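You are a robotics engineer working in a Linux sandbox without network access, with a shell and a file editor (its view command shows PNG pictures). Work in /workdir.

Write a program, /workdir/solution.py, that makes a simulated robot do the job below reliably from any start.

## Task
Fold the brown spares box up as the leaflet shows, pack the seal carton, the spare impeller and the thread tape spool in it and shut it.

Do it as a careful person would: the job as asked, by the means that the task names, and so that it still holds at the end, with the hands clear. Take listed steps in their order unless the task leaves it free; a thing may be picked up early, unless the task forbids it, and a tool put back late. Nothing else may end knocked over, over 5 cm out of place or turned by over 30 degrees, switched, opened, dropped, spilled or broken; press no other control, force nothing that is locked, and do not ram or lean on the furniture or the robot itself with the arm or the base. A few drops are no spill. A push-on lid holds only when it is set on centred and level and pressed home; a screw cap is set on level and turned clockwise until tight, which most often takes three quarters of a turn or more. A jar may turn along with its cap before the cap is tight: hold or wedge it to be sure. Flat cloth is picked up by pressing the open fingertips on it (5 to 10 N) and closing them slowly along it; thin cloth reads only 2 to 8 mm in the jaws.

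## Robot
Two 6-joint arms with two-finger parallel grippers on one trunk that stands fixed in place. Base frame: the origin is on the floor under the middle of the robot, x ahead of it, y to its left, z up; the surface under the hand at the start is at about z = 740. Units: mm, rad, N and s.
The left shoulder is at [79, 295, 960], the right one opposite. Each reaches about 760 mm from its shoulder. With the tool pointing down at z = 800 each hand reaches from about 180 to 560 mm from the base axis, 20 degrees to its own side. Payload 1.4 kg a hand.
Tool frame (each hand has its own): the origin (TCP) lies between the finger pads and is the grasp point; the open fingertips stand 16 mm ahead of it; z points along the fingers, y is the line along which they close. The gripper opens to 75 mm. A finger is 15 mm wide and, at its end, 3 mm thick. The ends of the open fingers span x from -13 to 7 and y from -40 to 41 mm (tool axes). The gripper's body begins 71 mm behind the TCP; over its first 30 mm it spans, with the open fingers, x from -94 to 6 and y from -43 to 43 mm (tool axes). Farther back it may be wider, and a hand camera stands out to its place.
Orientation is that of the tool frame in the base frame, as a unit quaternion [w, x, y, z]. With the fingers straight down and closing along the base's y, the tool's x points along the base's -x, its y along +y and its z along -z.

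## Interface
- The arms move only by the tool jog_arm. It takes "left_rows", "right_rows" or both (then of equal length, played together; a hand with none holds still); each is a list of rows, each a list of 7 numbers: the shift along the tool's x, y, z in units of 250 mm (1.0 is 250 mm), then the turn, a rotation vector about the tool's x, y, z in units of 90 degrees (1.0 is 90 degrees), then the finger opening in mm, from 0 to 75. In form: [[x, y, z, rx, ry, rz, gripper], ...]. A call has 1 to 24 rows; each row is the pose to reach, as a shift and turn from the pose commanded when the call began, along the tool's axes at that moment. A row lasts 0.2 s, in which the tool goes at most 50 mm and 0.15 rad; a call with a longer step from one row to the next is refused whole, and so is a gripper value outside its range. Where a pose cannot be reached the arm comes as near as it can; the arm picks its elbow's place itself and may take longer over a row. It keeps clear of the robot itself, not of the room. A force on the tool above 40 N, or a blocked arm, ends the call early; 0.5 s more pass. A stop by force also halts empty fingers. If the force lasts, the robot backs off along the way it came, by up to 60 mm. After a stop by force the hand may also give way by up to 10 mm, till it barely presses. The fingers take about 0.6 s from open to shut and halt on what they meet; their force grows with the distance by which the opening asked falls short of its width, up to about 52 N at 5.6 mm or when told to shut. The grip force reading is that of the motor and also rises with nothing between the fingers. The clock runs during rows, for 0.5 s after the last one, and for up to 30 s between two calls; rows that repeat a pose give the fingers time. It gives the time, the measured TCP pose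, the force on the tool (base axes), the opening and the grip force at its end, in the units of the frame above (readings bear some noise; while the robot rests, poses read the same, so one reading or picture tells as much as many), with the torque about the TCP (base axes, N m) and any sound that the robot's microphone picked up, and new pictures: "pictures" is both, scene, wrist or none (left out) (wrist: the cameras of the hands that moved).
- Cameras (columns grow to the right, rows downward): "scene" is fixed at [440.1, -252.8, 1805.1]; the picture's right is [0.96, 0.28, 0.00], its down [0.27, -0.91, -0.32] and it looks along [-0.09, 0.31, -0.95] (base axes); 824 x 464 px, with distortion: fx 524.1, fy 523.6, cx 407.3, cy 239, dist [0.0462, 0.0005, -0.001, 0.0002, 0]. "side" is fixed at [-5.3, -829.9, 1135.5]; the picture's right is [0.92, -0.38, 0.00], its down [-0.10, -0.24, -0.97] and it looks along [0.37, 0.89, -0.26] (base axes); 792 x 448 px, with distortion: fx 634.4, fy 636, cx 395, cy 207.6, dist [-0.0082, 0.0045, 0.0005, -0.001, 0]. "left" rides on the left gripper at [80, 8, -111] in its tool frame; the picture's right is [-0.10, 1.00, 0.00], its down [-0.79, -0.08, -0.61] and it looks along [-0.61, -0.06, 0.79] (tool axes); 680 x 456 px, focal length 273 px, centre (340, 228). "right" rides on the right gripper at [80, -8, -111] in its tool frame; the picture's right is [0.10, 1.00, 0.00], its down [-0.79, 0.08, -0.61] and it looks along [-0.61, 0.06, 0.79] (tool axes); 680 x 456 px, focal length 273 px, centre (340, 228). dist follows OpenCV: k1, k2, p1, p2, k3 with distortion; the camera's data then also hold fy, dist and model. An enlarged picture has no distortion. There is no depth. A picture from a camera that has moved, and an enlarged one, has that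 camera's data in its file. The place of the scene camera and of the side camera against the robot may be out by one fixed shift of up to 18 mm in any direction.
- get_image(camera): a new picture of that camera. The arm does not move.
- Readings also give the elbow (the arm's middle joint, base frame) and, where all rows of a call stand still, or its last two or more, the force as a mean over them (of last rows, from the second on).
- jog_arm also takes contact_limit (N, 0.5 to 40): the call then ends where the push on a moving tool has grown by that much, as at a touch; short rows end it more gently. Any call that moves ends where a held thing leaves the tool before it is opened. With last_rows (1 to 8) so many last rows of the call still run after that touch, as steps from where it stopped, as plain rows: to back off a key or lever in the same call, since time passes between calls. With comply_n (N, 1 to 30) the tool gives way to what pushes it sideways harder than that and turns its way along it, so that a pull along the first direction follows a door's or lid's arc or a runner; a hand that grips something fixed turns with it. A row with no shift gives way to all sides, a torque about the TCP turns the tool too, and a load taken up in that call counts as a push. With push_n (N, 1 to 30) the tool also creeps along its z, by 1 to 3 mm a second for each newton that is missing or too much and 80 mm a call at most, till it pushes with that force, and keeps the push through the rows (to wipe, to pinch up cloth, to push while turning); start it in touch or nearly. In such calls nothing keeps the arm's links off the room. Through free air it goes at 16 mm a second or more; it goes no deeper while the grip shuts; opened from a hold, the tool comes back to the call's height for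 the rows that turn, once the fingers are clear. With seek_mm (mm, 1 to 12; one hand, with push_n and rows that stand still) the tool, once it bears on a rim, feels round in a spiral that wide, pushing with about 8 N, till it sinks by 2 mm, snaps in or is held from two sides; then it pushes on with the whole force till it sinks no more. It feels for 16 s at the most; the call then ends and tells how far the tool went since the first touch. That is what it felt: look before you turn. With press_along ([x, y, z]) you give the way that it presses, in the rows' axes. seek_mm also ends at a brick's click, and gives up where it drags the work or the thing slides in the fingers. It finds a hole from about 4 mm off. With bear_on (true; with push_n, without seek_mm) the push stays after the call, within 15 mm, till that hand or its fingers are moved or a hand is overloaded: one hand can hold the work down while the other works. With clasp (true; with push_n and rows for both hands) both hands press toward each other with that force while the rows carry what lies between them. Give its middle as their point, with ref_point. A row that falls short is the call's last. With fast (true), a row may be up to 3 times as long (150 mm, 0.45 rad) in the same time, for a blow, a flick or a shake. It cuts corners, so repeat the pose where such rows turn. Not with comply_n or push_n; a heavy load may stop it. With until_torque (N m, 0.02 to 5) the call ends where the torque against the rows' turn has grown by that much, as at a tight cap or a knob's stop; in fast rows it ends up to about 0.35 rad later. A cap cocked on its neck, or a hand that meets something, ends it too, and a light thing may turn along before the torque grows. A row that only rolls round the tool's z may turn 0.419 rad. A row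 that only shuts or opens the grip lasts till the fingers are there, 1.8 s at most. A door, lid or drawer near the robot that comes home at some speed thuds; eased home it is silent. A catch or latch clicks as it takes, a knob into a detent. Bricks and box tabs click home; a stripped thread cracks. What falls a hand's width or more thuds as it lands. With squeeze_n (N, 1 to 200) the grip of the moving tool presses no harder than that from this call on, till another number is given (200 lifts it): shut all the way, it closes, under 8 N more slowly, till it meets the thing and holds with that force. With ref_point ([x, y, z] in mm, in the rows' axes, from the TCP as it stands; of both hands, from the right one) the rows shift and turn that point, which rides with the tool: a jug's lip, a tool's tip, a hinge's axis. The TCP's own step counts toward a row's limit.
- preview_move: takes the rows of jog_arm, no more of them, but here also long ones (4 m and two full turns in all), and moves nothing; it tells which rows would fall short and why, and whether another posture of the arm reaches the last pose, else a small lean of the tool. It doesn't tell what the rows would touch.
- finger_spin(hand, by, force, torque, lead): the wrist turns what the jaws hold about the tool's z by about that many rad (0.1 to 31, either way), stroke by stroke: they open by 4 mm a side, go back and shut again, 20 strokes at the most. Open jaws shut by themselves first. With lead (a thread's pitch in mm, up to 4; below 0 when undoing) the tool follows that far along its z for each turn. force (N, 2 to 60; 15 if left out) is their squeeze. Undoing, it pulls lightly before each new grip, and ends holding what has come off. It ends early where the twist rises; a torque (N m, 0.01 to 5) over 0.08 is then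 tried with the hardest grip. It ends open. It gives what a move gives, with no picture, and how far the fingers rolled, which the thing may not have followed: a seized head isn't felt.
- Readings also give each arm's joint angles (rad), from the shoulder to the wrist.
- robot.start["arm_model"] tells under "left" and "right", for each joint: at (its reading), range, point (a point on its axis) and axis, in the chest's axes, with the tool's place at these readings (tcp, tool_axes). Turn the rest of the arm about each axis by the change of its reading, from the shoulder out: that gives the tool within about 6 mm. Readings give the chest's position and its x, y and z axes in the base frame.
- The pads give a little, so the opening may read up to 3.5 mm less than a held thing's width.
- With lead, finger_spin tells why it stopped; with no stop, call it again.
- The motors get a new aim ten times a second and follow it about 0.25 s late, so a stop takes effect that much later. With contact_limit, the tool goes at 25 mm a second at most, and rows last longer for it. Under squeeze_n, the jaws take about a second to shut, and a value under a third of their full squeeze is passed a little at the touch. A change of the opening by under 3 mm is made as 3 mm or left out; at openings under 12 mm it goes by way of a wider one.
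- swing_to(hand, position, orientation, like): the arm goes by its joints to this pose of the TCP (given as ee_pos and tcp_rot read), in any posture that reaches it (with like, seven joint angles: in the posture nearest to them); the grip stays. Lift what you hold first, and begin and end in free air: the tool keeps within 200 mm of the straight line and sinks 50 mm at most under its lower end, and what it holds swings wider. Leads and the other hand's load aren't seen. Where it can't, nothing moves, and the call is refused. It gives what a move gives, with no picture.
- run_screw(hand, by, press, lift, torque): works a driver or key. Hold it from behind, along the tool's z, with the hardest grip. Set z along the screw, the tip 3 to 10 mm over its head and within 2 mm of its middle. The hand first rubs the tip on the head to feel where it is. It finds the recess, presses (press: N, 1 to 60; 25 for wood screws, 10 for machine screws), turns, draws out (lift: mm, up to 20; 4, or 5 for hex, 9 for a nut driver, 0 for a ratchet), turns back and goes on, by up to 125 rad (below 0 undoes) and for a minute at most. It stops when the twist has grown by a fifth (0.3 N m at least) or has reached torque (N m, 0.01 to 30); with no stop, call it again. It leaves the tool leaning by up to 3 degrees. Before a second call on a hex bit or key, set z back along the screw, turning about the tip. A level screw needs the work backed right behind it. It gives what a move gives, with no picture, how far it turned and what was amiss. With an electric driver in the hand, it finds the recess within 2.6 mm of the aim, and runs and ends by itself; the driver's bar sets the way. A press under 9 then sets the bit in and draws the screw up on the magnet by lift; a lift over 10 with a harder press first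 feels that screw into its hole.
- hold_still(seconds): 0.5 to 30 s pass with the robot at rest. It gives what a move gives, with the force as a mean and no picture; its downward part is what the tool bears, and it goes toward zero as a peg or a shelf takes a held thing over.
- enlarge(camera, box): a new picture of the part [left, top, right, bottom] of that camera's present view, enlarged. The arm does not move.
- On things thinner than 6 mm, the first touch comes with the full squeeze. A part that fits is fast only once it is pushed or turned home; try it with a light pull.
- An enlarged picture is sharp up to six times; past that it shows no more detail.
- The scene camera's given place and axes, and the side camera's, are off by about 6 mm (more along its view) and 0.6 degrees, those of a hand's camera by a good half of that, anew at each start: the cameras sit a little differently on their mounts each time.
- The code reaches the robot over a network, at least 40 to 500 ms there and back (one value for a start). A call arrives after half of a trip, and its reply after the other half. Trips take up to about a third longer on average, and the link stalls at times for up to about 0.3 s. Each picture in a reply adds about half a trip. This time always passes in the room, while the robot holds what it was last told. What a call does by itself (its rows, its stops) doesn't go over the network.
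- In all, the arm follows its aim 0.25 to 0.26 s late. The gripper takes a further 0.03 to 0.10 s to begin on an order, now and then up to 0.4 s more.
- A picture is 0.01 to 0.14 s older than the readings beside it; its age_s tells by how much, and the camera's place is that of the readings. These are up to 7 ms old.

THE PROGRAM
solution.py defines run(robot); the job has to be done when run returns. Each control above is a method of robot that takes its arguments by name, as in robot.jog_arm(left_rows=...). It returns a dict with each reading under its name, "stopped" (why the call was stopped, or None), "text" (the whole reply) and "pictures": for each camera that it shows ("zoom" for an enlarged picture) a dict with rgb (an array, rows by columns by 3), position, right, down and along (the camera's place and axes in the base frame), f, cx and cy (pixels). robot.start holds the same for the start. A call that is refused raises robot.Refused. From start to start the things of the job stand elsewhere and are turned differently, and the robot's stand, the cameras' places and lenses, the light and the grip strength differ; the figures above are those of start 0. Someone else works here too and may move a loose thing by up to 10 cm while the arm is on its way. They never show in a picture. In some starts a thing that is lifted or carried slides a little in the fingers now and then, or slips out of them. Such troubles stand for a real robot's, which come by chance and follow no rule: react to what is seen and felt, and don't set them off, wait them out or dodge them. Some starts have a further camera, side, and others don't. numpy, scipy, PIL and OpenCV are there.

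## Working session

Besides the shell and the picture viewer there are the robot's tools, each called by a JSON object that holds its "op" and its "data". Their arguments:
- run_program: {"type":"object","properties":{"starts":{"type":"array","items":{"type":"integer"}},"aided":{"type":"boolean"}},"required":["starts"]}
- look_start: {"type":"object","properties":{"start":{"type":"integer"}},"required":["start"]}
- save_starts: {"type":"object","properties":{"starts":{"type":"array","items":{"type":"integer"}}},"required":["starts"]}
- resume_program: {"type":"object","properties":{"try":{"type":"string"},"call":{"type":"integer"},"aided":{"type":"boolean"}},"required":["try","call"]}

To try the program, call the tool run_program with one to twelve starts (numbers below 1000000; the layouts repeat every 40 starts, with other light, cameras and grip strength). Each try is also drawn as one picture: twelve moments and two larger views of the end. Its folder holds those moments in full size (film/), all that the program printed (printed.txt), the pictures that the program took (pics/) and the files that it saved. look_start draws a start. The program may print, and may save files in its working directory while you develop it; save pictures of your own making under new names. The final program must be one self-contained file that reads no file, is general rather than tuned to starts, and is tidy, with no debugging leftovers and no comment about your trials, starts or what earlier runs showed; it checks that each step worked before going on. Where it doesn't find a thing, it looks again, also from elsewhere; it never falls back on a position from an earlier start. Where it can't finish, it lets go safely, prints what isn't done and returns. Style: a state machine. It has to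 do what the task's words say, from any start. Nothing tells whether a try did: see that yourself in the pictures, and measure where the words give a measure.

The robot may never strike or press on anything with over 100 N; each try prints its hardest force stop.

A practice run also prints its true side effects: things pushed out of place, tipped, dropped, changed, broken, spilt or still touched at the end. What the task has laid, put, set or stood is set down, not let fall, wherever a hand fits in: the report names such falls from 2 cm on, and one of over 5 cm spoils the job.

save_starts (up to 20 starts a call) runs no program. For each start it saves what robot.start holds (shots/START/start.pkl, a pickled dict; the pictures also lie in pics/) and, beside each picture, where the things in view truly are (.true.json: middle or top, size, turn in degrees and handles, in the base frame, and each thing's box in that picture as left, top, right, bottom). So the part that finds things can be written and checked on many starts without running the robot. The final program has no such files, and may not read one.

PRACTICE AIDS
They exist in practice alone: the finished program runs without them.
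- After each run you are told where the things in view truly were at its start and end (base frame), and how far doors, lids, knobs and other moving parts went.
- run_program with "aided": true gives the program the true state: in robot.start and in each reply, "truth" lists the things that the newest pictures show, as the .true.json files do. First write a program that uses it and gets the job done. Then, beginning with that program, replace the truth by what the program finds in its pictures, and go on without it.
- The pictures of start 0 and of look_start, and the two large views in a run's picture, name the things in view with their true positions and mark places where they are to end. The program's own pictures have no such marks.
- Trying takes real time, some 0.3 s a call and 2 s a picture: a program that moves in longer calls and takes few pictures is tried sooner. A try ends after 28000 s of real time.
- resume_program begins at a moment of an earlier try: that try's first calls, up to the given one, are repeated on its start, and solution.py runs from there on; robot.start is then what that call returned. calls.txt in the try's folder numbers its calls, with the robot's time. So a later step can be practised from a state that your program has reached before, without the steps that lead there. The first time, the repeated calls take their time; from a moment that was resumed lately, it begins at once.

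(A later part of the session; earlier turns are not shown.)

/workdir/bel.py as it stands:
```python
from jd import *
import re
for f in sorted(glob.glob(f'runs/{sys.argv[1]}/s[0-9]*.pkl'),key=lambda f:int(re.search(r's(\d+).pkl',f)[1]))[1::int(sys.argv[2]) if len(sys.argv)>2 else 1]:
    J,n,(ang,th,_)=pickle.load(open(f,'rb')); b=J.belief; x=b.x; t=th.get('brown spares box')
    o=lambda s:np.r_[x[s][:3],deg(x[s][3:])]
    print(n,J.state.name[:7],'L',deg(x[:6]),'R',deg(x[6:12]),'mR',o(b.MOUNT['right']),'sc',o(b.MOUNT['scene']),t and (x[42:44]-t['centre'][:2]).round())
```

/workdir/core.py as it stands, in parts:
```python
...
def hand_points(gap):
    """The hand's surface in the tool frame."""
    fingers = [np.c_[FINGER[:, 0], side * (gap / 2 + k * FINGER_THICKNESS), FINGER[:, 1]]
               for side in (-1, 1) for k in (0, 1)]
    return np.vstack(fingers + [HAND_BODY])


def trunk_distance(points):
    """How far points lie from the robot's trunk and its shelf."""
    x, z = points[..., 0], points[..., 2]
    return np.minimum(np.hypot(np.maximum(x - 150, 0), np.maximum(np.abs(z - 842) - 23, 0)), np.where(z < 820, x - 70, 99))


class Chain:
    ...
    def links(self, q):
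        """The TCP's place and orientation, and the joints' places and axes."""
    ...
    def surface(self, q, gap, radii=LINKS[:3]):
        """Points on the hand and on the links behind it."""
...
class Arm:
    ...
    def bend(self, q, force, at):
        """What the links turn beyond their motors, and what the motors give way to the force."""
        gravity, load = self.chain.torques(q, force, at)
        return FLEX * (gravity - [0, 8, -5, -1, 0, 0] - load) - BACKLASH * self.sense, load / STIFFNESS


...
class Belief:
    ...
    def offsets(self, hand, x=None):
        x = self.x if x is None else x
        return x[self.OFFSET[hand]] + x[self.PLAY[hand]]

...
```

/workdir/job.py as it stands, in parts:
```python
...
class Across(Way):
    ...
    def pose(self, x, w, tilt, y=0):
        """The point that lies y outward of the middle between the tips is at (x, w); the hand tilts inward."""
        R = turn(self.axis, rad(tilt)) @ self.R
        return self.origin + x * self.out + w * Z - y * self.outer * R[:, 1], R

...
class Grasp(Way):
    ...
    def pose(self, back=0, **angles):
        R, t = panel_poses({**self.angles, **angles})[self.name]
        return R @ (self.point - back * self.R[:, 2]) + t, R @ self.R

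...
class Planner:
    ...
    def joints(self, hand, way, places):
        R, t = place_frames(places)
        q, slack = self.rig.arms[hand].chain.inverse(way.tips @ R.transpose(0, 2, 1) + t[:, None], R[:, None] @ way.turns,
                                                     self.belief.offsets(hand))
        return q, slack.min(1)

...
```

```bash
cd /workdir
for s in 2 3 4 5 6 7; do echo "--- $s"; awk '/== FRONT_WALL/{f=1} /== WINGS/{f=0} f' runs/087_start$s/log.txt | grep "^ rise\|^ deep\|^ top\|^ again\|^ up\|^ roll\|^ clamp\|^ drag\|^ seen {'\|click\|^plan" | cut -c1-175 | sed "s/'[LR][FB]\?': [-0-9.]*,\? \?//g" | head -$([ $s = 2 ] && echo 22 || echo 16) | grep -v "^ risen 0 {}"; done
```

```text
--- 2
plan right ('F', 1, 10, 0) ('hold', 150, 210, 0)
 rise {'F': 80.9, 'T': 1.2, 'I': 20.6} [386, 81] 31.0 [  3.2 -64.4 102.8] F[-1.8 -3.9  1.1] g2.2/43.7 hold 9.5
 risen 0.79 {'F': 84.1, 'T': 0.2, 'I': 18.5, } [386, 81] 31.0 [  3.1 -61.  103.2] F[ 2.7 -1.8  4.4] g2.2/44.4 hold 10.7
 seen {'F': '45+-0.9', 'I': '20+-1.8'} fit 1.00 {'F': 45.6, 'I': 21.5} [387, 81] 31.0
 deep [ 2.1 -3.6  2.6] {'F': 44.5, 'T': -3.6, 'I': 14.3, } [387, 81] 31.0 tilt 1 742.0 [   2.1 -109.4   45. ] F[ 0.2 -0.   0.4] g2.2/53.2 hold 10.1
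 top {'F': 9.2, 'T': 66.6, 'I': 46.8} [386, 79] 31.0 [  -0.4 -120.4   18.8] F[-0.4 -0.   3. ] g2.2/53.0 hold 10.0
 again {'F': 61.6, 'T': 36.8, 'I': 22.0} [386, 79] 31.0 [ -0.3 -89.5  58.5] F[ 2.7 -1.6 -0.1] g2.2/53.3 hold 10.4
 seen {'F': '31+-1.8', 'T': '43+-5.4', 'I': '20+-5.4'} fit 0.98 {'F': 31.1, 'I': 25.7} [386, 80] 31.0
 up 1.24 [-0.3  1.4 -0.4] {'B': 7.2, 'F': 80.4} [386, 80] 31.0 tilt 7 750.0 [ -0.3 -37.9  72.7] F[ 1.9 -3.3 -1.2] g74.9/0.1 hold 9.4
 roll [-1.   9.2 33.4] {'B': 4.4, 'F': 79.3, 'T': -4.7, 'I': 118.8, } [386, 81] 31.0 tilt 4 747.0 [ -1.  -41.8  43.4] F[-4.6 -2.9 13.3] g49.0/
 clamp {'B': 2.2, 'F': 80.8, } [386, 80] 31.0 tilt 2 744.0 [ -1.1 -45.6  37.6] F[-0.5 -0.5  6.1] g49.0/51.8 hold 11.6
 drag 12 -32.0 {'B': -0.0, 'F': 76.2, 'T': 14.9, 'I': 106.7, } [386, 80] 31.0 [  2.6 -49.1  10.4] F[ 3.2  0.9 15.4] g47.9/8.3 hold 10.4
 drag 18 -32.0 {'T': 6.1, 'I': 114.6} [386, 80] 31.0 [  3.  -47.8  11.2] F[ 2.9  2.1 16.4] g46.8/18.1 hold 10.1
 seen {'F': '34+-2.4', 'T': '61+-6.3', 'I': '31+-4.7'} fit 0.85 {'F': 43.5, 'T': 10.0, 'I': 70.5} [386, 80] 31.0
plan right ('F', 1, 10, 0) ('hold', 150, 210, 0)
 up 1.0 [-2.9  0.9 -0.5] {'B': 4.1, 'F': 87.2} [386, 80] 31.0 tilt 4 746.0 [ -2.9 -38.4  72.6] F[ 2.5 -3.  -0.6] g74.9/0.7 hold 10.8
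 roll [-4.3  0.1 -4.1] {'B': -0.0, 'F': 88.9, 'T': 32.5, 'I': 114.2, } [386, 80] 31.0 [ -4.3 -50.9   5.9] F[-1.2  0.5  1.2] g35.6/0.7 hold 10.6
 clamp {'F': 90.4, 'T': 55.9, 'I': 120.7} [386, 80] 31.0 [ -5.  -62.7   4.8] F[ 0.8  0.8 -0.7] g11.5/3.2 hold 8.8
 drag 12 -32.0 {'T': 60.6, 'I': 119.0} [386, 80] 31.0 [  0.3 -60.5  13.4] F[-0.6  1.1 16.8] g8.6/22.5 hold 9.2
 drag 18 -32.0 {} [386, 80] 31.0 [  1.6 -60.8  16. ] F[ 0.   0.4 18.1] g8.6/17.6 hold 9.3
 seen {'F': '50+-1.2', 'T': '52+-5.4', 'I': '53+-5.2'} fit 1.00 {'F': 52.1, 'T': 32.1, 'I': 72.5} [386, 80] 31.0
plan right ('F', 1, 10, 0) ('hold', 150, 210, 0)
--- 3
plan left ('F', -1, 0, 0) ('hold', 150, 30, 36)
plan left ('F', -1, 10, 0) ('hold', 150, 60, 36)
plan left ('F', -1, 10, 0) ('hold', 150, 30, 36)
plan right ('F', 1, 10, 0) ('hold', 150, 210, 0)
 rise {'F': 85.8, 'T': 0.9, 'I': 14.7, } [363, 96] 37.0 tilt 1 742.0 [ -0.2 -62.4  90.4] F[-0.2 -2.4  0.7] g1.9/60.3 hold 10.7
 seen {'F': '45+-0.9', 'I': '21+-1.7'} fit 1.00 {'F': 44.8, 'I': 21.0} [363, 96] 37.0
 deep [-1.1 -0.3 -2.1] {'T': 2.6, 'I': 9.9} [363, 96] 37.0 [  -1.1 -106.2   40.2] F[-2.   0.3  0.3] g2.4/59.7 hold 8.9
 top {'F': 11.0, 'T': 98.8, 'I': 13.1} [362, 95] 36.0 [  -1.8 -118.9   17.3] F[-2.1 -0.4  3.8] g2.4/59.9 hold 9.3
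 again {'F': 60.1, 'B': 1.9, 'T': 52.8, 'I': 6.7} [362, 95] 36.0 tilt 2 744.0 [ -2.1 -89.3  57.3] F[-2.3 -2.1  0.2] g2.2/60.3 hold 10.1
 seen {'F': '35+-1.6', 'T': '50+-5.2', 'I': '23+-4.7'} fit 0.99 {'F': 33.5, 'B': -0.0, 'T': 57.4, 'I': 16.0} [363, 95] 36.0
 up 1.18 [-2.2  1.5 -2.9] {'F': 86.1, 'B': 3.2} [363, 95] 36.0 tilt 3 745.0 [ -2.2 -37.8  70.2] F[ 0.9 -4.3 -1.1] g75.1/0.1 hold 9.1
 roll [-3.   2.3 -3.1] {'F': 89.9, 'B': -0.0, 'T': 97.6, 'I': 52.8, } [363, 95] 36.0 [ -3.  -48.7   6.9] F[0.7 1.2 2.9] g35.6/1.3 hold 9.4
 clamp {'T': 69.8, 'I': 107.3} [363, 95] 36.0 [ -3.2 -60.2   5.6] F[ 1.6  0.8 -1.6] g11.6/6.7 hold 10.2
  # 764 heard: click, click
 drag 12 -22.0 {'T': 80.3, 'I': 100.1} [363, 95] 36.0 [ -0.3 -61.1  12.8] F[-0.5  0.9 17.5] g9.2/13.1 hold 11.4
--- 4
plan left ('F', -1, 10, 0) ('hold', 150, 330, 0)
 rise {'B': 1.8, 'F': 87.9, 'I': 12.5, } [392, 252] 168.0 tilt 2 744.0 [ -0.9 -60.4 102.6] F[ 0.8 -3.8  0.5] g2.2/50.2 hold 13.3
 seen {'F': '46+-0.8', 'I': '19+-1.7'} fit 1.00 {'B': -0.1, 'F': 46.5, 'T': 0.5, 'I': 19.7} [392, 252] 168.0
 deep [ 0.6 -1.4 -1. ] {'T': 2.8, 'I': 9.3} [392, 252] 168.0 [   0.6 -106.5   42.1] F[-0.2  0.  -0.3] g2.5/50.2 hold 13.6
 top {'F': 18.4, 'T': 93.5, 'I': 11.3} [392, 252] 168.0 [  -0.2 -120.1   23.1] F[-1.6 -0.1  5.3] g2.5/50.1 hold 13.3
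 again {'F': 68.1, 'T': 47.9, 'I': 5.0} [392, 252] 168.0 [  0.2 -87.4  54.8] F[ 1.4 -2.   0. ] g2.2/49.8 hold 13.1
 seen {'F': '44+-1.4', 'T': '46+-5.3', 'I': '20+-4.7'} fit 0.96 {'F': 41.6, 'T': 53.8, 'I': 13.9} [392, 252] 168.0
 up 1.0 [ 2.2  1.4 -0.8] {'B': 2.3, 'F': 87.4} [392, 251] 168.0 tilt 2 744.0 [  2.2 -37.8  72.3] F[-1.  -3.5  0.6] g74.8/0.7 hold 13.8
 roll [ 2.7  1.4 -1.6] {'B': -0.0, 'F': 89.9, 'T': 97.4, 'I': 52.3, } [392, 251] 168.0 [  2.7 -49.6   8.4] F[0.  1.5 3.8] g36.1/1.9 hold 13.4
  # 385 heard: click, click
 clamp {'T': 80.4, 'I': 98.8} [391, 251] 168.0 [  2.4 -62.2   8.8] F[0.2 0.6 0.7] g12.0/0.1 hold 12.7
 seen {'F': '89+-0.8', 'T': '81+-1.1', 'I': '98+-1.1'} fit 0.97 {} [391, 251] 168.0
--- 5
plan right ('F', 1, 10, 0) ('hold', 150, 210, 0)
 rise {'F': 81.7, 'T': 6.5, 'I': 13.8} [379, 20] 8.0 [ -1.  -65.8 101.7] F[ 0.3 -3.9  0.7] g1.9/58.1 hold 11.7
 risen 1.12 {'F': 85.8, 'T': 5.0, 'I': 11.2} [379, 20] 8.0 [ -0.7 -61.7 102.4] F[ 0.9 -2.4  3.4] g1.9/57.7 hold 13.3
 seen {'F': '47+-1.0', 'I': '20+-1.8'} fit 1.00 {'F': 46.9, 'T': 5.9, 'I': 15.8} [380, 20] 8.0
 deep [ 3.5 -0.2  0.8] {'F': 48.1, 'T': 3.8, 'I': 5.9} [380, 20] 8.0 [   3.5 -104.7   44.5] F[0.7 0.2 0.2] g2.2/58.3 hold 11.9
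 top {'F': 16.1, 'T': 97.3, 'I': 9.1} [379, 19] 8.0 [   2.8 -119.1   21.9] F[ 0.5 -0.6  4.3] g2.2/57.8 hold 11.6
 again {'F': 65.0, 'B': 1.7, 'T': 48.4, 'I': 5.4} [379, 19] 8.0 tilt 2 743.0 [  2.3 -87.8  58.7] F[ 0.1 -3.7  1. ] g2.2/58.2 hold 11.7
 seen {'F': '39+-1.5', 'T': '49+-5.2', 'I': '20+-4.8'} fit 0.98 {'F': 38.6, 'B': -0.0, 'T': 54.6, 'I': 13.1} [379, 19] 8.0
 up 1.0 [-0.4  1.4  0.7] {'F': 89.3, 'B': 2.0, } [379, 19] 8.0 tilt 2 744.0 [ -0.4 -37.8  73.9] F[-1.3 -3.7  0.4] g74.9/0.8 hold 12.6
 roll [0.6 0.5 3.8] {'F': 90.4, 'B': -0.0, 'T': 98.0, 'I': 51.2, } [379, 19] 8.0 [  0.6 -50.5  13.8] F[-0.1  0.7  4.6] g35.5/1.1 hold 11.9
 clamp {'F': 89.3, 'T': 72.4, 'I': 100.6, } [379, 20] 8.0 tilt 1 742.0 [ -0.2 -60.2  13.3] F[ 1.3 -0.4  1.4] g14.4/22.1 hold 12.5
 drag 12 -32.0 {'T': 69.9, 'I': 105.7} [379, 19] 8.0 [  2.9 -60.1  11.8] F[ 0.5  1.3 19.4] g13.1/10.0 hold 10.9
 drag 18 -32.0 {'T': 78.6, 'I': 101.8} [379, 19] 8.0 [  0.1 -63.3  20.3] F[-0.6  1.2 25. ] g8.6/36.8 hold 11.5
 seen {'F': '88+-1.0', 'T': '81+-7.9', 'I': '98+-8.0'} fit 1.00 {'I': 100.4} [379, 19] 8.0
 clamp {} [379, 19] 8.0 [ -0.3 -63.8   9.9] F[-0.8 -0.1  0.4] g10.9/0.4 hold 11.7
  # 425 heard: click, click
--- 6
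plan left ('F', -1, 10, 0) ('hold', 150, 330, 0)
 rise {'B': 1.8, 'F': 86.6, 'I': 10.4, } [403, 238] 164.0 tilt 2 744.0 [ -2.6 -61.6  99. ] F[ 1.7 -3.6  0.3] g2.1/56.1 hold 11.4
 seen {'F': '48+-0.7', 'I': '19+-1.6'} fit 1.00 {'B': -0.0, 'F': 46.9, 'T': 3.9, 'I': 17.1} [403, 238] 164.0
 deep [ 0.1  0.4 -0.2] {'T': 5.0, 'I': 5.7, } [403, 238] 164.0 [   0.1 -103.8   43.8] F[-0.7 -0.9  0. ] g2.3/56.4 hold 12.5
 top {'F': 19.2, 'T': 93.9, 'I': 9.3} [403, 238] 164.0 [  -0.5 -117.4   23.1] F[-0.2  0.8  5.3] g2.3/56.1 hold 11.1
 again {'F': 66.4, 'T': 50.0, 'I': 4.5} [403, 238] 164.0 [ -0.7 -87.3  54.6] F[ 0.9 -2.1 -0.5] g2.1/56.1 hold 11.3
 seen {'F': '44+-1.1', 'T': '47+-5.2', 'I': '19+-4.7'} fit 0.98 {'F': 42.0, 'T': 54.4, 'I': 13.0} [403, 238] 164.0
 up 1.0 [ 0.7  2.9 -0.5] {'B': 1.6, 'F': 90.4} [403, 238] 164.0 tilt 2 743.0 [  0.7 -36.3  72.7] F[-0.9 -3.7  0.5] g75.0/0.2 hold 11.5
 roll [0.2 2.  0.8] {'B': -0.0, 'T': 97.8, 'I': 52.7, } [402, 237] 164.0 [  0.2 -49.   10.8] F[ 0.6 -0.8  3.4] g35.5/2.3 hold 11.5
 clamp {'F': 89.4, 'T': 71.6, 'I': 102.0} [402, 237] 164.0 tilt 1 743.0 [  1.  -58.8  10.7] F[ 1.7 -0.9  1. ] g14.1/17.3 hold 11.3
  # 710 heard: click, click
 drag 12 -26.0 {'T': 80.2, 'I': 100.2, } [403, 238] 164.0 [ -2.  -63.1  14.9] F[-1.3 -0.1 21.8] g8.8/21.3 hold 11.1
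 seen {'F': '89+-0.8', 'T': '81+-1.1', 'I': '98+-1.1'} fit 1.00 {'I': 99.1} [402, 238] 164.0
--- 7
plan right ('F', 1, 10, 0) ('hold', 150, 210, 0)
 rise {'F': 87.0, 'I': 15.0, } [396, 66] 7.0 [  4.  -61.1  98.5] F[-2.5 -5.5  0.7] g1.9/59.3 hold 11.9
 seen {'F': '47+-1.0', 'I': '19+-1.8'} fit 1.00 {'F': 47.5, 'T': -0.1, 'I': 19.7} [396, 66] 7.0
 deep [ 0.7 -1.7 -0.7] {'T': 2.8, 'I': 8.7, } [396, 66] 7.0 [   0.7 -106.1   43. ] F[0.9 1.4 0.4] g2.2/59.6 hold 11.0
 top {'F': 16.9, 'T': 95.7} [396, 66] 7.0 [   0.7 -118.    20.3] F[-1.1 -1.   3.4] g2.2/59.2 hold 11.5
 again {'B': 1.6, 'F': 62.6, 'T': 50.6, 'I': 5.1} [396, 66] 7.0 tilt 2 743.0 [  1.  -87.9  55.9] F[ 0.2 -3.7 -0.2] g2.2/59.3 hold 13.0
 seen {'F': '41+-1.5', 'T': '49+-5.3', 'I': '20+-4.7'} fit 0.97 {'B': -0.0, 'F': 39.8, 'T': 55.5, 'I': 14.1} [396, 66] 7.0
 up 1.0 [2.6 1.8 3.9] {'B': 3.7, 'F': 87.9} [396, 67] 7.0 tilt 4 746.0 [  2.6 -37.4  77.1] F[-1.3 -3.6  1.1] g75.1/0.2 hold 11.5
 roll [3.2 1.5 7.1] {'B': -0.0, 'F': 90.1, 'T': 97.6, 'I': 47.1, } [396, 66] 7.0 [  3.2 -49.5  17.2] F[-0.4 -0.   3.5] g36.3/1.4 hold 12.0
 clamp {'T': 72.2, 'I': 100.8} [396, 67] 7.0 tilt 1 742.0 [  2.8 -59.5  17. ] F[0.5 0.3 1.8] g13.3/13.6 hold 11.5
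 drag 12 -32.0 {'T': 70.3, 'I': 104.8} [396, 67] 7.0 [  6.7 -57.2  11.1] F[-0.5  1.7 16. ] g13.3/11.0 hold 11.8
 drag 18 -32.0 {'T': 77.0, 'I': 103.3, } [396, 65] 7.0 [  7.3 -59.6  22.8] F[-1.3  0.3 22.1] g8.9/37.2 hold 12.1
 seen {'F': '87+-2.0', 'T': '81+-8.0', 'I': '98+-8.0'} fit 0.99 {'I': 101.3} [396, 65] 7.0
 clamp {'T': 78.2} [396, 65] 7.0 [ -0.8 -64.    6.8] F[ 0.1 -0.4  1. ] g11.5/0.1 hold 11.2
  # 521 heard: click, click
```

```bash
cd /workdir && sed -n '/^class Chain/,/^class Arm/p' core.py; grep -n "^KEPT_CLEAR\|^LINKS\|^FRICTION\|^STIFFNESS\|^FLEX\|^BACKLASH" -A1 core.py | cut -c1-220; sed -n '/^def trunk_distance/,/^$/p' core.py; grep -n "chain.solve" core.py sv.py job.py | cut -c1-170; grep -h "^pinched" runs/087_start*/log.txt | sed "s/\[[0-9]*, [-0-9]*\] .*//; s/'[LR][FB]': [-0-9.]*,\? \?//g" | awk '{ok=($0 ~ /: [3-6][0-9]\./)?"OK ":"no "; print ok $0}' | sort | cut -c1-100 | sed 's/pinched //'
```

```text
class Chain:
    """Kinematics of one arm."""

    def __init__(self, start, hand):
        model, chest = start['arm_model'][hand], np.array(start['chest position'])
        self.q0 = np.array(model['at'])[JOINTS]
        self.low, self.high = np.array(model['range'])[JOINTS].T
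        self.points = np.array(model['point'])[JOINTS] + chest
        self.axes = [unit(a) for a in np.array(model['axis'])[JOINTS]]
        self.p0 = np.array(model['tcp']) + chest
        self.R0 = Rotation.from_matrix(np.array(model['tool_axes']).T).as_matrix()
        p, _, points, axes = self.links(np.array([0, 0, 0, 0, np.pi / 2, 0]))      # the arm stretched straight up
        self.foot, self.sign = points[0], np.sign(axes[0, 2])
        self.shoulder, self.upper, self.fore = np.diff(points[:4, 2] + 1j * points[:4, 0])
        self.wrist_length = points[4, 2] - points[3, 2]
        self.hand_length = np.array([p[0] - points[5, 0], 0, p[2] + TIP - points[4, 2]])

    def links(self, q):
        """The TCP's place and orientation, and the joints' places and axes."""
        R, t, points, axes = np.eye(3), np.zeros(3), [], []
        for point, axis, angle in zip(self.points, self.axes, q - self.q0):
            points.append(R @ point + t)
            axes.append(R @ axis)
            R = R @ turn(axis, angle)
            t = points[-1] - R @ point
        return R @ self.p0 + t, R @ self.R0, np.array(points), np.array(axes)

    def tip(self, q):
        p, R = self.links(q)[:2]
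        return p + TIP * R[:, 2], R

    def inverse(self, tip, R, offsets=0):
        """Joint angles that put the fingertips there, and how far they stay from their limits; takes stacks, too."""
        x, z = R[..., 0], R[..., 2]
        wrist = tip - R @ self.hand_length - self.foot
        heading = np.arctan2(wrist[..., 1], wrist[..., 0])
        ahead = np.stack([np.cos(heading), np.sin(heading), 0 * heading], -1)
        normal = np.cross(Z, ahead)
        pitch = np.arctan2((z * ahead).sum(-1), z[..., 2]) % (2 * np.pi)
        fifth = np.cross(normal, z)
        roll = np.arctan2((x * np.cross(z, fifth)).sum(-1), (x * fifth).sum(-1))
        end = wrist[..., 2] + 1j * (wrist * ahead).sum(-1) - self.shoulder - self.wrist_length * np.exp(1j * pitch)
        upper, fore = abs(self.upper), abs(self.fore)
        cosine = (abs(end) ** 2 - upper ** 2 - fore ** 2) / (2 * upper * fore)
        elbow = np.arccos(np.clip(cosine, -1, 1)) - np.angle(self.fore / self.upper)
        lift = np.angle(end / (self.upper + self.fore * np.exp(1j * elbow)))
        side = np.arcsin(np.clip((z * normal).sum(-1), -1, 1))
        q = np.stack([self.sign * heading, lift, elbow, pitch - lift - elbow,
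                      np.pi / 2 - self.sign * side, self.sign * roll], -1)
        room = np.minimum(q - offsets - self.low, self.high - q + offsets) * [1.5, 1.5, 1.5, 1.5, 1.5, 2.5]
        return q, np.minimum(room.min(-1), 2 * (0.995 - abs(cosine)))

    def solve(self, tip, R, margin=0.0):
        q, room = self.inverse(tip, R)
        return q if room > margin else None

    def torques(self, q, force, at):
        """Joint torques of gravity, and those that make the point `at` push with `force`."""
        p, R, points, axes = self.links(q)
        centres = np.vstack([(points[1:5] + points[2:6]) / 2, p + R @ [-30, 0, -100]])
        weights = 9.81 * np.array([1.4, 1.0, .45, .4, .9])
        gravity = [0] + [-np.cross(axes[j], weights[j - 1:] @ (centres[j - 1:] - points[j]))[2] for j in range(1, 6)]
        return np.array(gravity) / 1000, np.cross(axes, at - points) @ force / 1000

    def surface(self, q, gap, radii=LINKS[:3]):
        """Points on the hand and on the links behind it."""
        p, R, points, _ = self.links(q)
        out = [hand_points(gap) @ R.T + p]
        for a, b, radius in zip(points[::-1], points[-2::-1], radii):
            out += [a + (b - a) * t + radius * BALL for t in np.linspace(0, 1, int(np.linalg.norm(b - a) / 30) + 2)]
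        return np.vstack(out)


class Arm:
178:STIFFNESS = np.array([80, 80, 80, 10, 10, 10.])               # N m / rad
179:FRICTION = np.array([4.3, 10.4, 7.9, 7.4, 7, 6.7]) * 1e-3     # rad that a moving joint trails
180:BACKLASH = np.array([2.5, 0.8, 0, 0, 0, 0]) * 1e-3            # rad that a link trails its motor
181:FLEX = np.array([1.2, 1.8, 0.8, 4, 4, 4]) * 1e-3              # rad / N m between motor and link
182-JOINTS = [0, 1, 3, 4, 5, 6]
183:LINKS = (34, 36, 30, 38)                                      # radii of the links from the wrist to the upper arm
184:KEPT_CLEAR = (34, 55, 54, 60)                                 # and what the robot keeps clear round them
185-
def trunk_distance(points):
    """How far points lie from the robot's trunk and its shelf."""
    x, z = points[..., 0], points[..., 2]
    return np.minimum(np.hypot(np.maximum(x - 150, 0), np.maximum(np.abs(z - 842) - 23, 0)), np.where(z < 820, x - 70, 99))

core.py:674:            q = arm.chain.solve(t, Rs)
core.py:757:        start, goal = self.aim(hand), arm.chain.solve(tip, R)
core.py:777:                up = arm.chain.solve(t + by * way, Rq)
core.py:815:            if arm.chain.solve(tip + 60 * (way + aside * away), R) is not None:
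sv.py:219:            q = chain.solve(tip, R, .05)
job.py:363:        self.resting = {hand: arm.chain.surface(arm.chain.solve(*rig.REST[hand]), 75, KEPT_CLEAR) for hand, arm in rig.arms.items()}
OK I -2.0 4 0.85 -0.23 0.53 0.44 [59.6, 54.4, 47.7, 47.7] {'T': 8.4, 'I': 38.1} 
OK I -2.0 4 1 -0.15 0.39 0.41 [62.4, 55.4, 48.6, 48.3] {'T': 10.5, 'I': 46.4, } 
OK I -2.0 5 0.89 0.22 0.11 0.03 [62.4, 55.9, 54.8, 47.9] {'T': 12.9, 'I': 34.5, } 
OK I -3.0 2 1 -0.26 0.14 0.18 [63.0, 57.3, 54.1, 48.6] {'R': 87.0, 'T': 16.2, 'I': 30.3} 
OK I -3.5 1 1 -0.18 -0.19 0.18 [56.9, 54.4, 54.0, 48.6] {'T': 8.3, 'I': 43.4} 
OK I -3.5 1 1 -0.26 -0.04 0.04 [55.4, 52.4, 49.0, 49.0] {'T': 9.0, 'I': 37.1} 
OK L -2.5 3 0.91 -0.23 0.48 0.39 [65.3, 51.3, 50.2, 49.7] {'L': 50.2} 
OK L -2.5 3 0.93 -0.09 0.43 0.45 [61.5, 51.7, 50.6, 48.7] {'L': 53.2} 
OK L -2.5 3 1 -0.05 0.19 0.22 [65.0, 53.2, 49.0, 48.7] {'L': 51.7} 
OK L -2.5 3 1 -0.17 -0.08 0.22 [61.4, 55.7, 50.2, 49.9] {'L': 57.2} 
OK L -2.5 3 1 -0.17 0.26 0.36 [65.2, 55.1, 50.8, 50.8] {'L': 47.1} 
OK L -2.5 4 0.96 0.12 -0.26 0.17 [61.3, 54.6, 46.4] {'R': 53.8, 'L': 8.0} 
OK L -2.5 4 1 0.5 -0.27 0.14 [58.8, 51.1, 50.3, 50.3] {'L': 51.8} 
OK LW -1.5 5 1 -0.12 0.42 0.5 [55.6, 48.9, 43.2, 40.8] {'LW': 58.5} 
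OK LW -2.5 3 1 -0.04 0.37 0.21 [52.7, 49.4, 42.8, 42.8] {'LW': 53.0} 
OK LW -2.5 3 1 -0.07 0.32 0.39 [56.6, 49.0, 42.9, 42.6] {'LW': 58.0} 
OK LW -2.5 3 1 -0.15 0.45 0.4 [52.2, 48.8, 43.3, 42.9] {'LW': 48.4} 
OK LW -3.0 2 1 -0.25 0.14 0.16 [51.2, 45.9, 42.3, 41.7] {'LW': 46.5} 
OK R -2.5 3 1 -0.03 0.43 0.34 [64.8, 58.3, 50.4, 50.4] {'R': 50.1} 
OK R -2.5 4 0.76 0.38 -0.31 0.02 [59.1, 52.7, 49.7, 49.7] {'R': 55.2} 
OK R -3.0 2 1 -0.28 -0.05 0.17 [61.6, 53.2, 49.3, 48.7] {'R': 47.6} 
OK R -3.0 3 0.9 0.28 -0.33 0.15 [53.4, 50.6, 50.6, 50.6] {'R': 52.7} 
OK R -3.5 1 1 -0.28 -0.16 0.2 [55.9, 50.3, 50.0, 50.0] {'R': 56.9} 
OK R -3.5 2 1 0.2 -0.45 0.11 [57.1, 53.5, 50.4, 50.4] {'R': 53.4} 
OK RW -2.0 4 1 -0.02 0.38 0.49 [56.1, 45.1, 43.0, 42.6] {'RW': 55.6} 
OK RW -2.5 3 1 -0.19 0.48 0.45 [56.0, 47.9, 42.0, 40.9] {'RW': 62.1} 
OK RW -2.5 4 1 0.11 0.44 0.39 [55.9, 49.1, 42.7, 40.8] {'RW': 54.2} 
OK RW -2.5 4 1 0.41 0.44 0.36 [52.9, 43.3, 43.3, 42.9] {'RW': 48.6} 
OK RW -3.0 3 1 0.23 0.02 0.48 [50.6, 46.7, 43.5, 43.5] {'RW': 52.9} 
OK flap -2.5 3 1 -0.1 0.43 0.48 [56.3, 49.6, 43.2, 42.9] {'flap': 54.6} 
OK flap -2.5 3 1 -0.22 0.41 0.4 [56.6, 50.0, 42.9, 42.9] {'flap': 50.6} 
OK flap -2.5 3 1 -0.26 0.41 0.43 [56.2, 47.5, 42.1, 41.9] {'flap': 59.0} 
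OK flap -2.5 3 1 0.03 0.35 0.47 [56.6, 46.2, 42.6, 42.3] {'flap': 54.8} 
OK flap -2.5 4 1 0.43 -0.02 0.06 [52.5, 47.2, 42.6, 42.2] {'flap': 54.6} 
no I -2.0 4 0.89 -0.04 0.45 0.48 [63.2, 59.8, 44.7, 41.4] {} 
no I -2.0 4 0.93 -0.2 0.55 0.55 [59.4, 58.8, 43.9] {'T': 1.4, 'I': -1.3} 
no I -2.0 5 1 0.25 -0.11 0.29 [55.9, 55.6, 52.7, 44.0] {'T': -0.2, 'I': 9.5} 
no I -2.5 3 0.94 -0.18 0.45 0.44 [63.0, 48.5, 41.8] {'T': 2.4, 'I': -0.2} 
no I -2.5 3 0.94 -0.3 0.42 0.39 [63.0, 59.4, 44.3] {} 
no I -2.5 3 1 -0.23 0.42 0.32 [63.2, 59.7, 44.3] {} 
no I -3.0 2 1 -0.2 -0.2 0.15 [58.7, 53.6, 41.8] {'T': -1.2, 'I': 5.3} 
no L -2.5 3 0.96 -0.1 0.42 0.49 [64.8, 55.6, 45.6] {'L': 7.7} 
no L -2.5 3 1 -0.15 0.12 0.16 [64.7, 47.9, 44.5] {'L': 7.5} 
no L -2.5 3 1 0.07 0.38 0.36 [65.2, 44.3] {'L': 6.9} 
no L -2.5 3 1 0.1 0.35 0.39 [65.5, 45.4] {'L': 2.4} 
no L -2.5 4 1 0.33 -0.14 0.26 [58.8, 45.1] {'L': 4.7} 
no L -3.0 2 1 -0.01 0.26 0.3 [65.2, 48.6, 44.3] {'L': 4.2} 
no L -3.0 2 1 -0.14 0.07 0.16 [64.3, 58.9, 44.8] {'R': 87.9, 'L': 10.9} 
no L -3.0 2 1 -0.26 0.01 0.14 [57.5, 43.2] {'L': 2.3, 'LW': 1.0} 
no L -3.0 3 1 0.24 -0.31 -0.06 [61.0, 43.7] {'L': 5.3} 
no L -3.0 3 1 0.34 -0.16 0.26 [58.1, 46.2] {'L': 8.9} 
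no L -3.0 3 1 0.46 0.02 0.23 [59.2, 43.7] {'L': 6.2} 
no L -3.5 2 1 0.13 -0.46 0.16 [56.2, 44.8] {} 
no L -3.5 2 1 0.16 -0.32 0.11 [58.5, 43.7] {'L': 7.0} 
no LW -2.0 4 1 -0.21 0.36 0.44 [57.0, 53.2, 40.2, 36.7] {'LW': 12.7} 
no LW -2.5 3 1 -0.16 0.45 0.32 [52.3, 36.5] {'LW': 5.8} 
no LW -2.5 3 1 -0.27 0.08 0.21 [53.2, 37.5] {'LW': 3.0, 'R': 89.3} 
no LW -2.5 4 1 0.3 -0.05 0.1 [53.1, 47.7, 35.5] {'LW': 12.4} 
no LW -2.5 4 1 0.34 -0.06 0.39 [53.6, 37.7] {'LW': 4.5} 
no R -2.5 3 0.78 0.05 0.45 0.36 [65.3, 49.1, 45.9] {'R': 8.5} 
no R -2.5 3 0.89 -0.23 0.35 0.45 [65.3, 45.1] {'R': 5.5} 
no R -2.5 3 0.91 -0.27 0.48 0.26 [65.0, 47.0, 43.5] {'R': 2.4} 
no R -3.0 2 1 -0.07 0.41 0.47 [59.2, 55.9, 50.7, 45.9] {'R': 10.2} 
no R -3.0 2 1 -0.18 0.57 0.24 [65.7, 46.6] {'R': 6.5} 
no R -3.0 2 1 -0.21 -0.08 0.35 [62.6, 59.0, 43.6] {'R': 7.3} 
no R -3.0 2 1 -0.23 0.12 0.15 [61.6, 43.9] {} 
no R -3.0 3 0.98 0.45 -0.46 -0.15 [58.2, 44.2] {'R': 5.5} 
no RW -2.0 4 1 -0.17 0.39 0.43 [55.9, 52.7, 37.8] {'RW': 7.6, 'LW': 92.3} 
no RW -2.0 4 1 0.04 0.48 0.44 [56.4, 52.9, 34.3] {'RW': 6.6} 
no RW -2.5 3 1 -0.13 0.43 0.46 [56.8, 50.4, 35.6] {'RW': 11.2} 
no RW -2.5 3 1 -0.21 0.47 0.56 [55.0, 39.7, 36.2] {'RW': 3.3} 
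no RW -2.5 4 1 0.69 0.41 0.45 [56.7, 44.8, 34.8] {'RW': 3.2} 
no RW -3.0 3 1 0.58 0.05 0.43 [53.3, 35.9] {'RW': 4.3} 
no flap -2.0 4 1 -0.2 0.52 0.46 [56.3, 50.4, 36.5] {'flap': 9.3} 
no flap -2.0 4 1 0.01 0.48 0.49 [57.0, 52.9, 38.1, 34.6] {'flap': 11.4} 
no flap -2.5 3 1 -0.02 0.35 0.38 [55.9, 37.7] {'flap': 5.4} 
no flap -2.5 3 1 -0.07 0.37 0.39 [53.2, 37.8] {'L': 89.1, 'flap': 3.1} 
no flap -2.5 3 1 -0.29 0.34 0.37 [56.3, 46.8, 35.8] {'flap': 9.0} 
no flap -3.0 2 1 -0.08 0.4 0.44 [56.6, 53.1, 37.8] {'flap': 8.6} 
```

```bash
cd /workdir && grep -n "^plan\|^== \|out of reach" runs/087_start6/log.txt | cut -c1-110 | awk '/# 283|# 324|# 852/{print p2; print p1; print} {p2=p1; p1=$0}'; cat > t_meet4.py <<'E'
from jd import *
for n in (283,324,852):
    J=pickle.load(open(f'runs/087_start6/s{n}.pkl','rb'))[0]; rig=J.rig; ch=J.folder.planner.failed[-2:]
    print(n,[(h,w.label) for h,w in ch])
    S=lambda h,q,r: rig.arms[h].chain.surface(q,rig.arms[h].gap,r)
    r=rig.arms['right']; l=rig.arms['left']
    def cl(qr,ql): return round(cKDTree(S('left',ql,KEPT_CLEAR)).query(S('right',qr,KEPT_CLEAR))[0].min())
    print(' read',cl(r.q,l.q),'true',cl(rig.joints('right'),rig.joints('left')),'trunk read',trunk_distance(S('right',r.q,LINKS[:3])).min().round(),'true',trunk_distance(S('right',rig.joints('right'),LINKS[:3])).min().round(),'offs',deg(J.belief.offsets('right')),deg(J.belief.offsets('left')))
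    g=l.bend(l.q,-12*Z,rig.tip('left')[0])[1]; print(' holder commanded',cl(r.q,l.q+g))
    g=r.bend(r.q,-6*Z,rig.tip('right')[0])[1]; P=S('right',r.q+g,LINKS[:3]); print(' worker commanded 6N trunk',trunk_distance(P).min().round(),P[trunk_distance(P).argmin()])
E
python t_meet4.py
```

```text
47:== BACK_EARS call 256 t=643 box (381,275,120)
50:plan right ('LB', -1, 12) ('hold', -150, 0, 36)
53:  # 283 right hand out of reach, approached as far as the arm can: row 6 (row 6: the arm would meet the oth
69:== BACK_EARS call 307 t=764 box (377,216,95)
70:plan right ('LB', -1, 12) ('hold', -150, 150, -15)
73:  # 324 right hand out of reach, approached as far as the arm can: row 7 (row 7: the arm would meet the oth
170:== WINGS call 789 t=2012 box (403,257,164)
173:plan right ('LW', 1, 12, 0, 149) None
181:  # 852 right hand out of reach, approached as far as the arm can: row 22 (row 22: the arm would meet the 
283 [('right', ('LB', -1, 12)), ('left', ('hold', -150, 0, 36))]
 read 26 true 28 trunk read 99.0 true 99.0 offs [ 0.7  0.  -0.2 -1.2  2.1 -2.1] [-0.1 -0.4 -0.4 -0.4 -1.  -0.2]
 holder commanded 23
 worker commanded 6N trunk 99.0 [339.1 204.8 853. ]
324 [('right', ('LB', -1, 12)), ('left', ('hold', -150, 150, -15))]
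 read 36 true 34 trunk read 99.0 true 99.0 offs [ 0.8 -0.1 -0.3 -1.4  2.2 -2. ] [-0.5 -0.3 -0.3 -0.6 -0.5 -0.3]
 holder commanded 26
 worker commanded 6N trunk 99.0 [373.1 205.  835.6]
852 [('right', ('hold', -150, 150, 36)), ('right', ('LW', 1, 12, 0, 149))]
 read 97 true 91 trunk read 16.0 true 16.0 offs [ 0.9 -0.4 -0.5 -1.1  2.2 -2.5] [-0.6 -0.4 -0.  -0.6 -0.8 -0.4]
 holder commanded 97
 worker commanded 6N trunk 19.0 [164.1  -7.  806.1]
```

```bash
cd /workdir && sed -n '/^HAND_BODY/,/^def trunk_dist/p' core.py | head -40; cat >> t_meet4.py <<'E'
    for a,b in(('right','left'),('left','right')):
        A,B=rig.arms[a],rig.arms[b]; p,R,pts,_=A.chain.links(A.q); H=hand_points(A.gap); Hw=H@R.T+p
        pb,Rb,ptb,_=B.chain.links(B.q); Hb=hand_points(B.gap); d,i=cKDTree(Hb@Rb.T+pb).query(Hw); k=d.argmin()
        seg=lambda u,v:u+(v-u)*np.linspace(0,1,30)[:,None]
        print('  ',a,'hand-hand',d[k].round(),H[k],Hb[i[k]],'hand to axis of links',[(int((dd:=cKDTree(seg(ptb[j],ptb[j-1])).query(Hw)[0]).min()),H[dd.argmin()].round().tolist()) for j in(5,4,3,2)])
    A,B=rig.arms['right'],rig.arms['left']; pa=A.chain.links(A.q)[2]; pb=B.chain.links(B.q)[2]
    print('   link-link',[[int(cKDTree(seg(pb[j],pb[j-1])).query(seg(pa[i],pa[i-1]))[0].min()) for j in(5,4,3,2)] for i in(5,4,3,2)])
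    if n==852: p,R,pts,_=A.chain.links(A.q); H=hand_points(A.gap); Hw=H@R.T+p; k=np.argsort(Hw[:,0])[:3]; print(H[k],Hw[k],pts)
E
python t_meet4.py | grep -v "holder comm\|worker comm\| read"
```

```text
HAND_BODY = np.vstack([
    shell([-95, -42, -85], [8, 42, -54], 14), shell([75, -22, -133], [103, 22, -103], 14),
    shell([-20, -8, -128], [75, 8, -114], 16),
    [(-43 + 30 * np.cos(a), 30 * np.sin(a), z) for a in np.arange(0, 6.2, .52) for z in range(-150, -84, 16)]])
BALL = np.array([[np.sqrt(1 - z * z) * np.cos(2.4 * i), np.sqrt(1 - z * z) * np.sin(2.4 * i), z]
                 for i, z in enumerate(np.linspace(-.96, .96, 24))])


def other(hand):
    return HANDS[hand == 'left']


def hand_points(gap):
    """The hand's surface in the tool frame."""
    fingers = [np.c_[FINGER[:, 0], side * (gap / 2 + k * FINGER_THICKNESS), FINGER[:, 1]]
               for side in (-1, 1) for k in (0, 1)]
    return np.vstack(fingers + [HAND_BODY])


def trunk_distance(points):
283 [('right', ('LB', -1, 12)), ('left', ('hold', -150, 0, 36))]
   right hand-hand 117.0 [-30.6 -42.  -54. ] [-95.  -57.9 -54. ] hand to axis of links [(175, [-95.0, -42.0, -54.0]), (193, [-95.0, -42.0, -85.0]), (144, [-69.0, -14.0, -150.0]), (159, [-95.0, 42.0, -85.0])]
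   left hand-hand 117.0 [-95.  -57.9 -54. ] [-30.6 -42.  -54. ] hand to axis of links [(181, [-95.0, -58.0, -54.0]), (184, [-95.0, -42.0, -85.0]), (254, [-95.0, -42.0, -85.0]), (447, [-95.0, -58.0, -54.0])]
   link-link [[228, 209, 130, 157], [228, 209, 130, 154], [300, 265, 158, 163], [522, 506, 388, 378]]
324 [('right', ('LB', -1, 12)), ('left', ('hold', -150, 150, -15))]
   right hand-hand 67.0 [-95.  -42.  -74.7] [ 103.   22. -113.] hand to axis of links [(175, [-95.0, -42.0, -54.0]), (211, [-95.0, -42.0, -85.0]), (144, [-69.0, 15.0, -150.0]), (148, [-69.0, 15.0, -150.0])]
   left hand-hand 67.0 [ 103.   22. -113.] [-95.  -42.  -74.7] hand to axis of links [(130, [103.0, 22.0, -133.0]), (131, [103.0, 22.0, -133.0]), (198, [103.0, 22.0, -133.0]), (406, [103.0, 22.0, -133.0])]
   link-link [[247, 238, 133, 144], [247, 238, 133, 144], [322, 296, 168, 169], [551, 538, 400, 383]]
852 [('right', ('hold', -150, 150, 36)), ('right', ('LW', 1, 12, 0, 149))]
   right hand-hand 266.0 [ -73.     0.6 -150. ] [  6.  -39.5  16. ] hand to axis of links [(378, [-95.0, -42.0, -85.0]), (418, [-95.0, -42.0, -85.0]), (405, [-69.0, -14.0, -150.0]), (227, [-69.0, 15.0, -150.0])]
   left hand-hand 266.0 [  6.  -39.5  16. ] [ -73.     0.6 -150. ] hand to axis of links [(251, [6.0, -40.0, 16.0]), (251, [6.0, -40.0, 16.0]), (275, [6.0, -59.0, -48.0]), (469, [6.0, -60.0, -54.0])]
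   link-link [[367, 414, 393, 208], [366, 411, 353, 207], [370, 413, 349, 217], [536, 550, 402, 380]]
[[ 103.    22.  -133. ]
 [  93.7   22.  -133. ]
 [ 103.    11.  -133. ]] [[164.9   0.7 812.2]
 [168.    9.4 813.6]
 [170.6  -2.7 821. ]] [[  59.9 -300.1  918.9]
 [  65.9 -281.1  959.8]
 [ 134.6  -64.2 1093.8]
 [ 196.1  129.7  944.8]
 [ 210.3  174.6  875.4]
 [ 226.4  130.5  850.6]]
```

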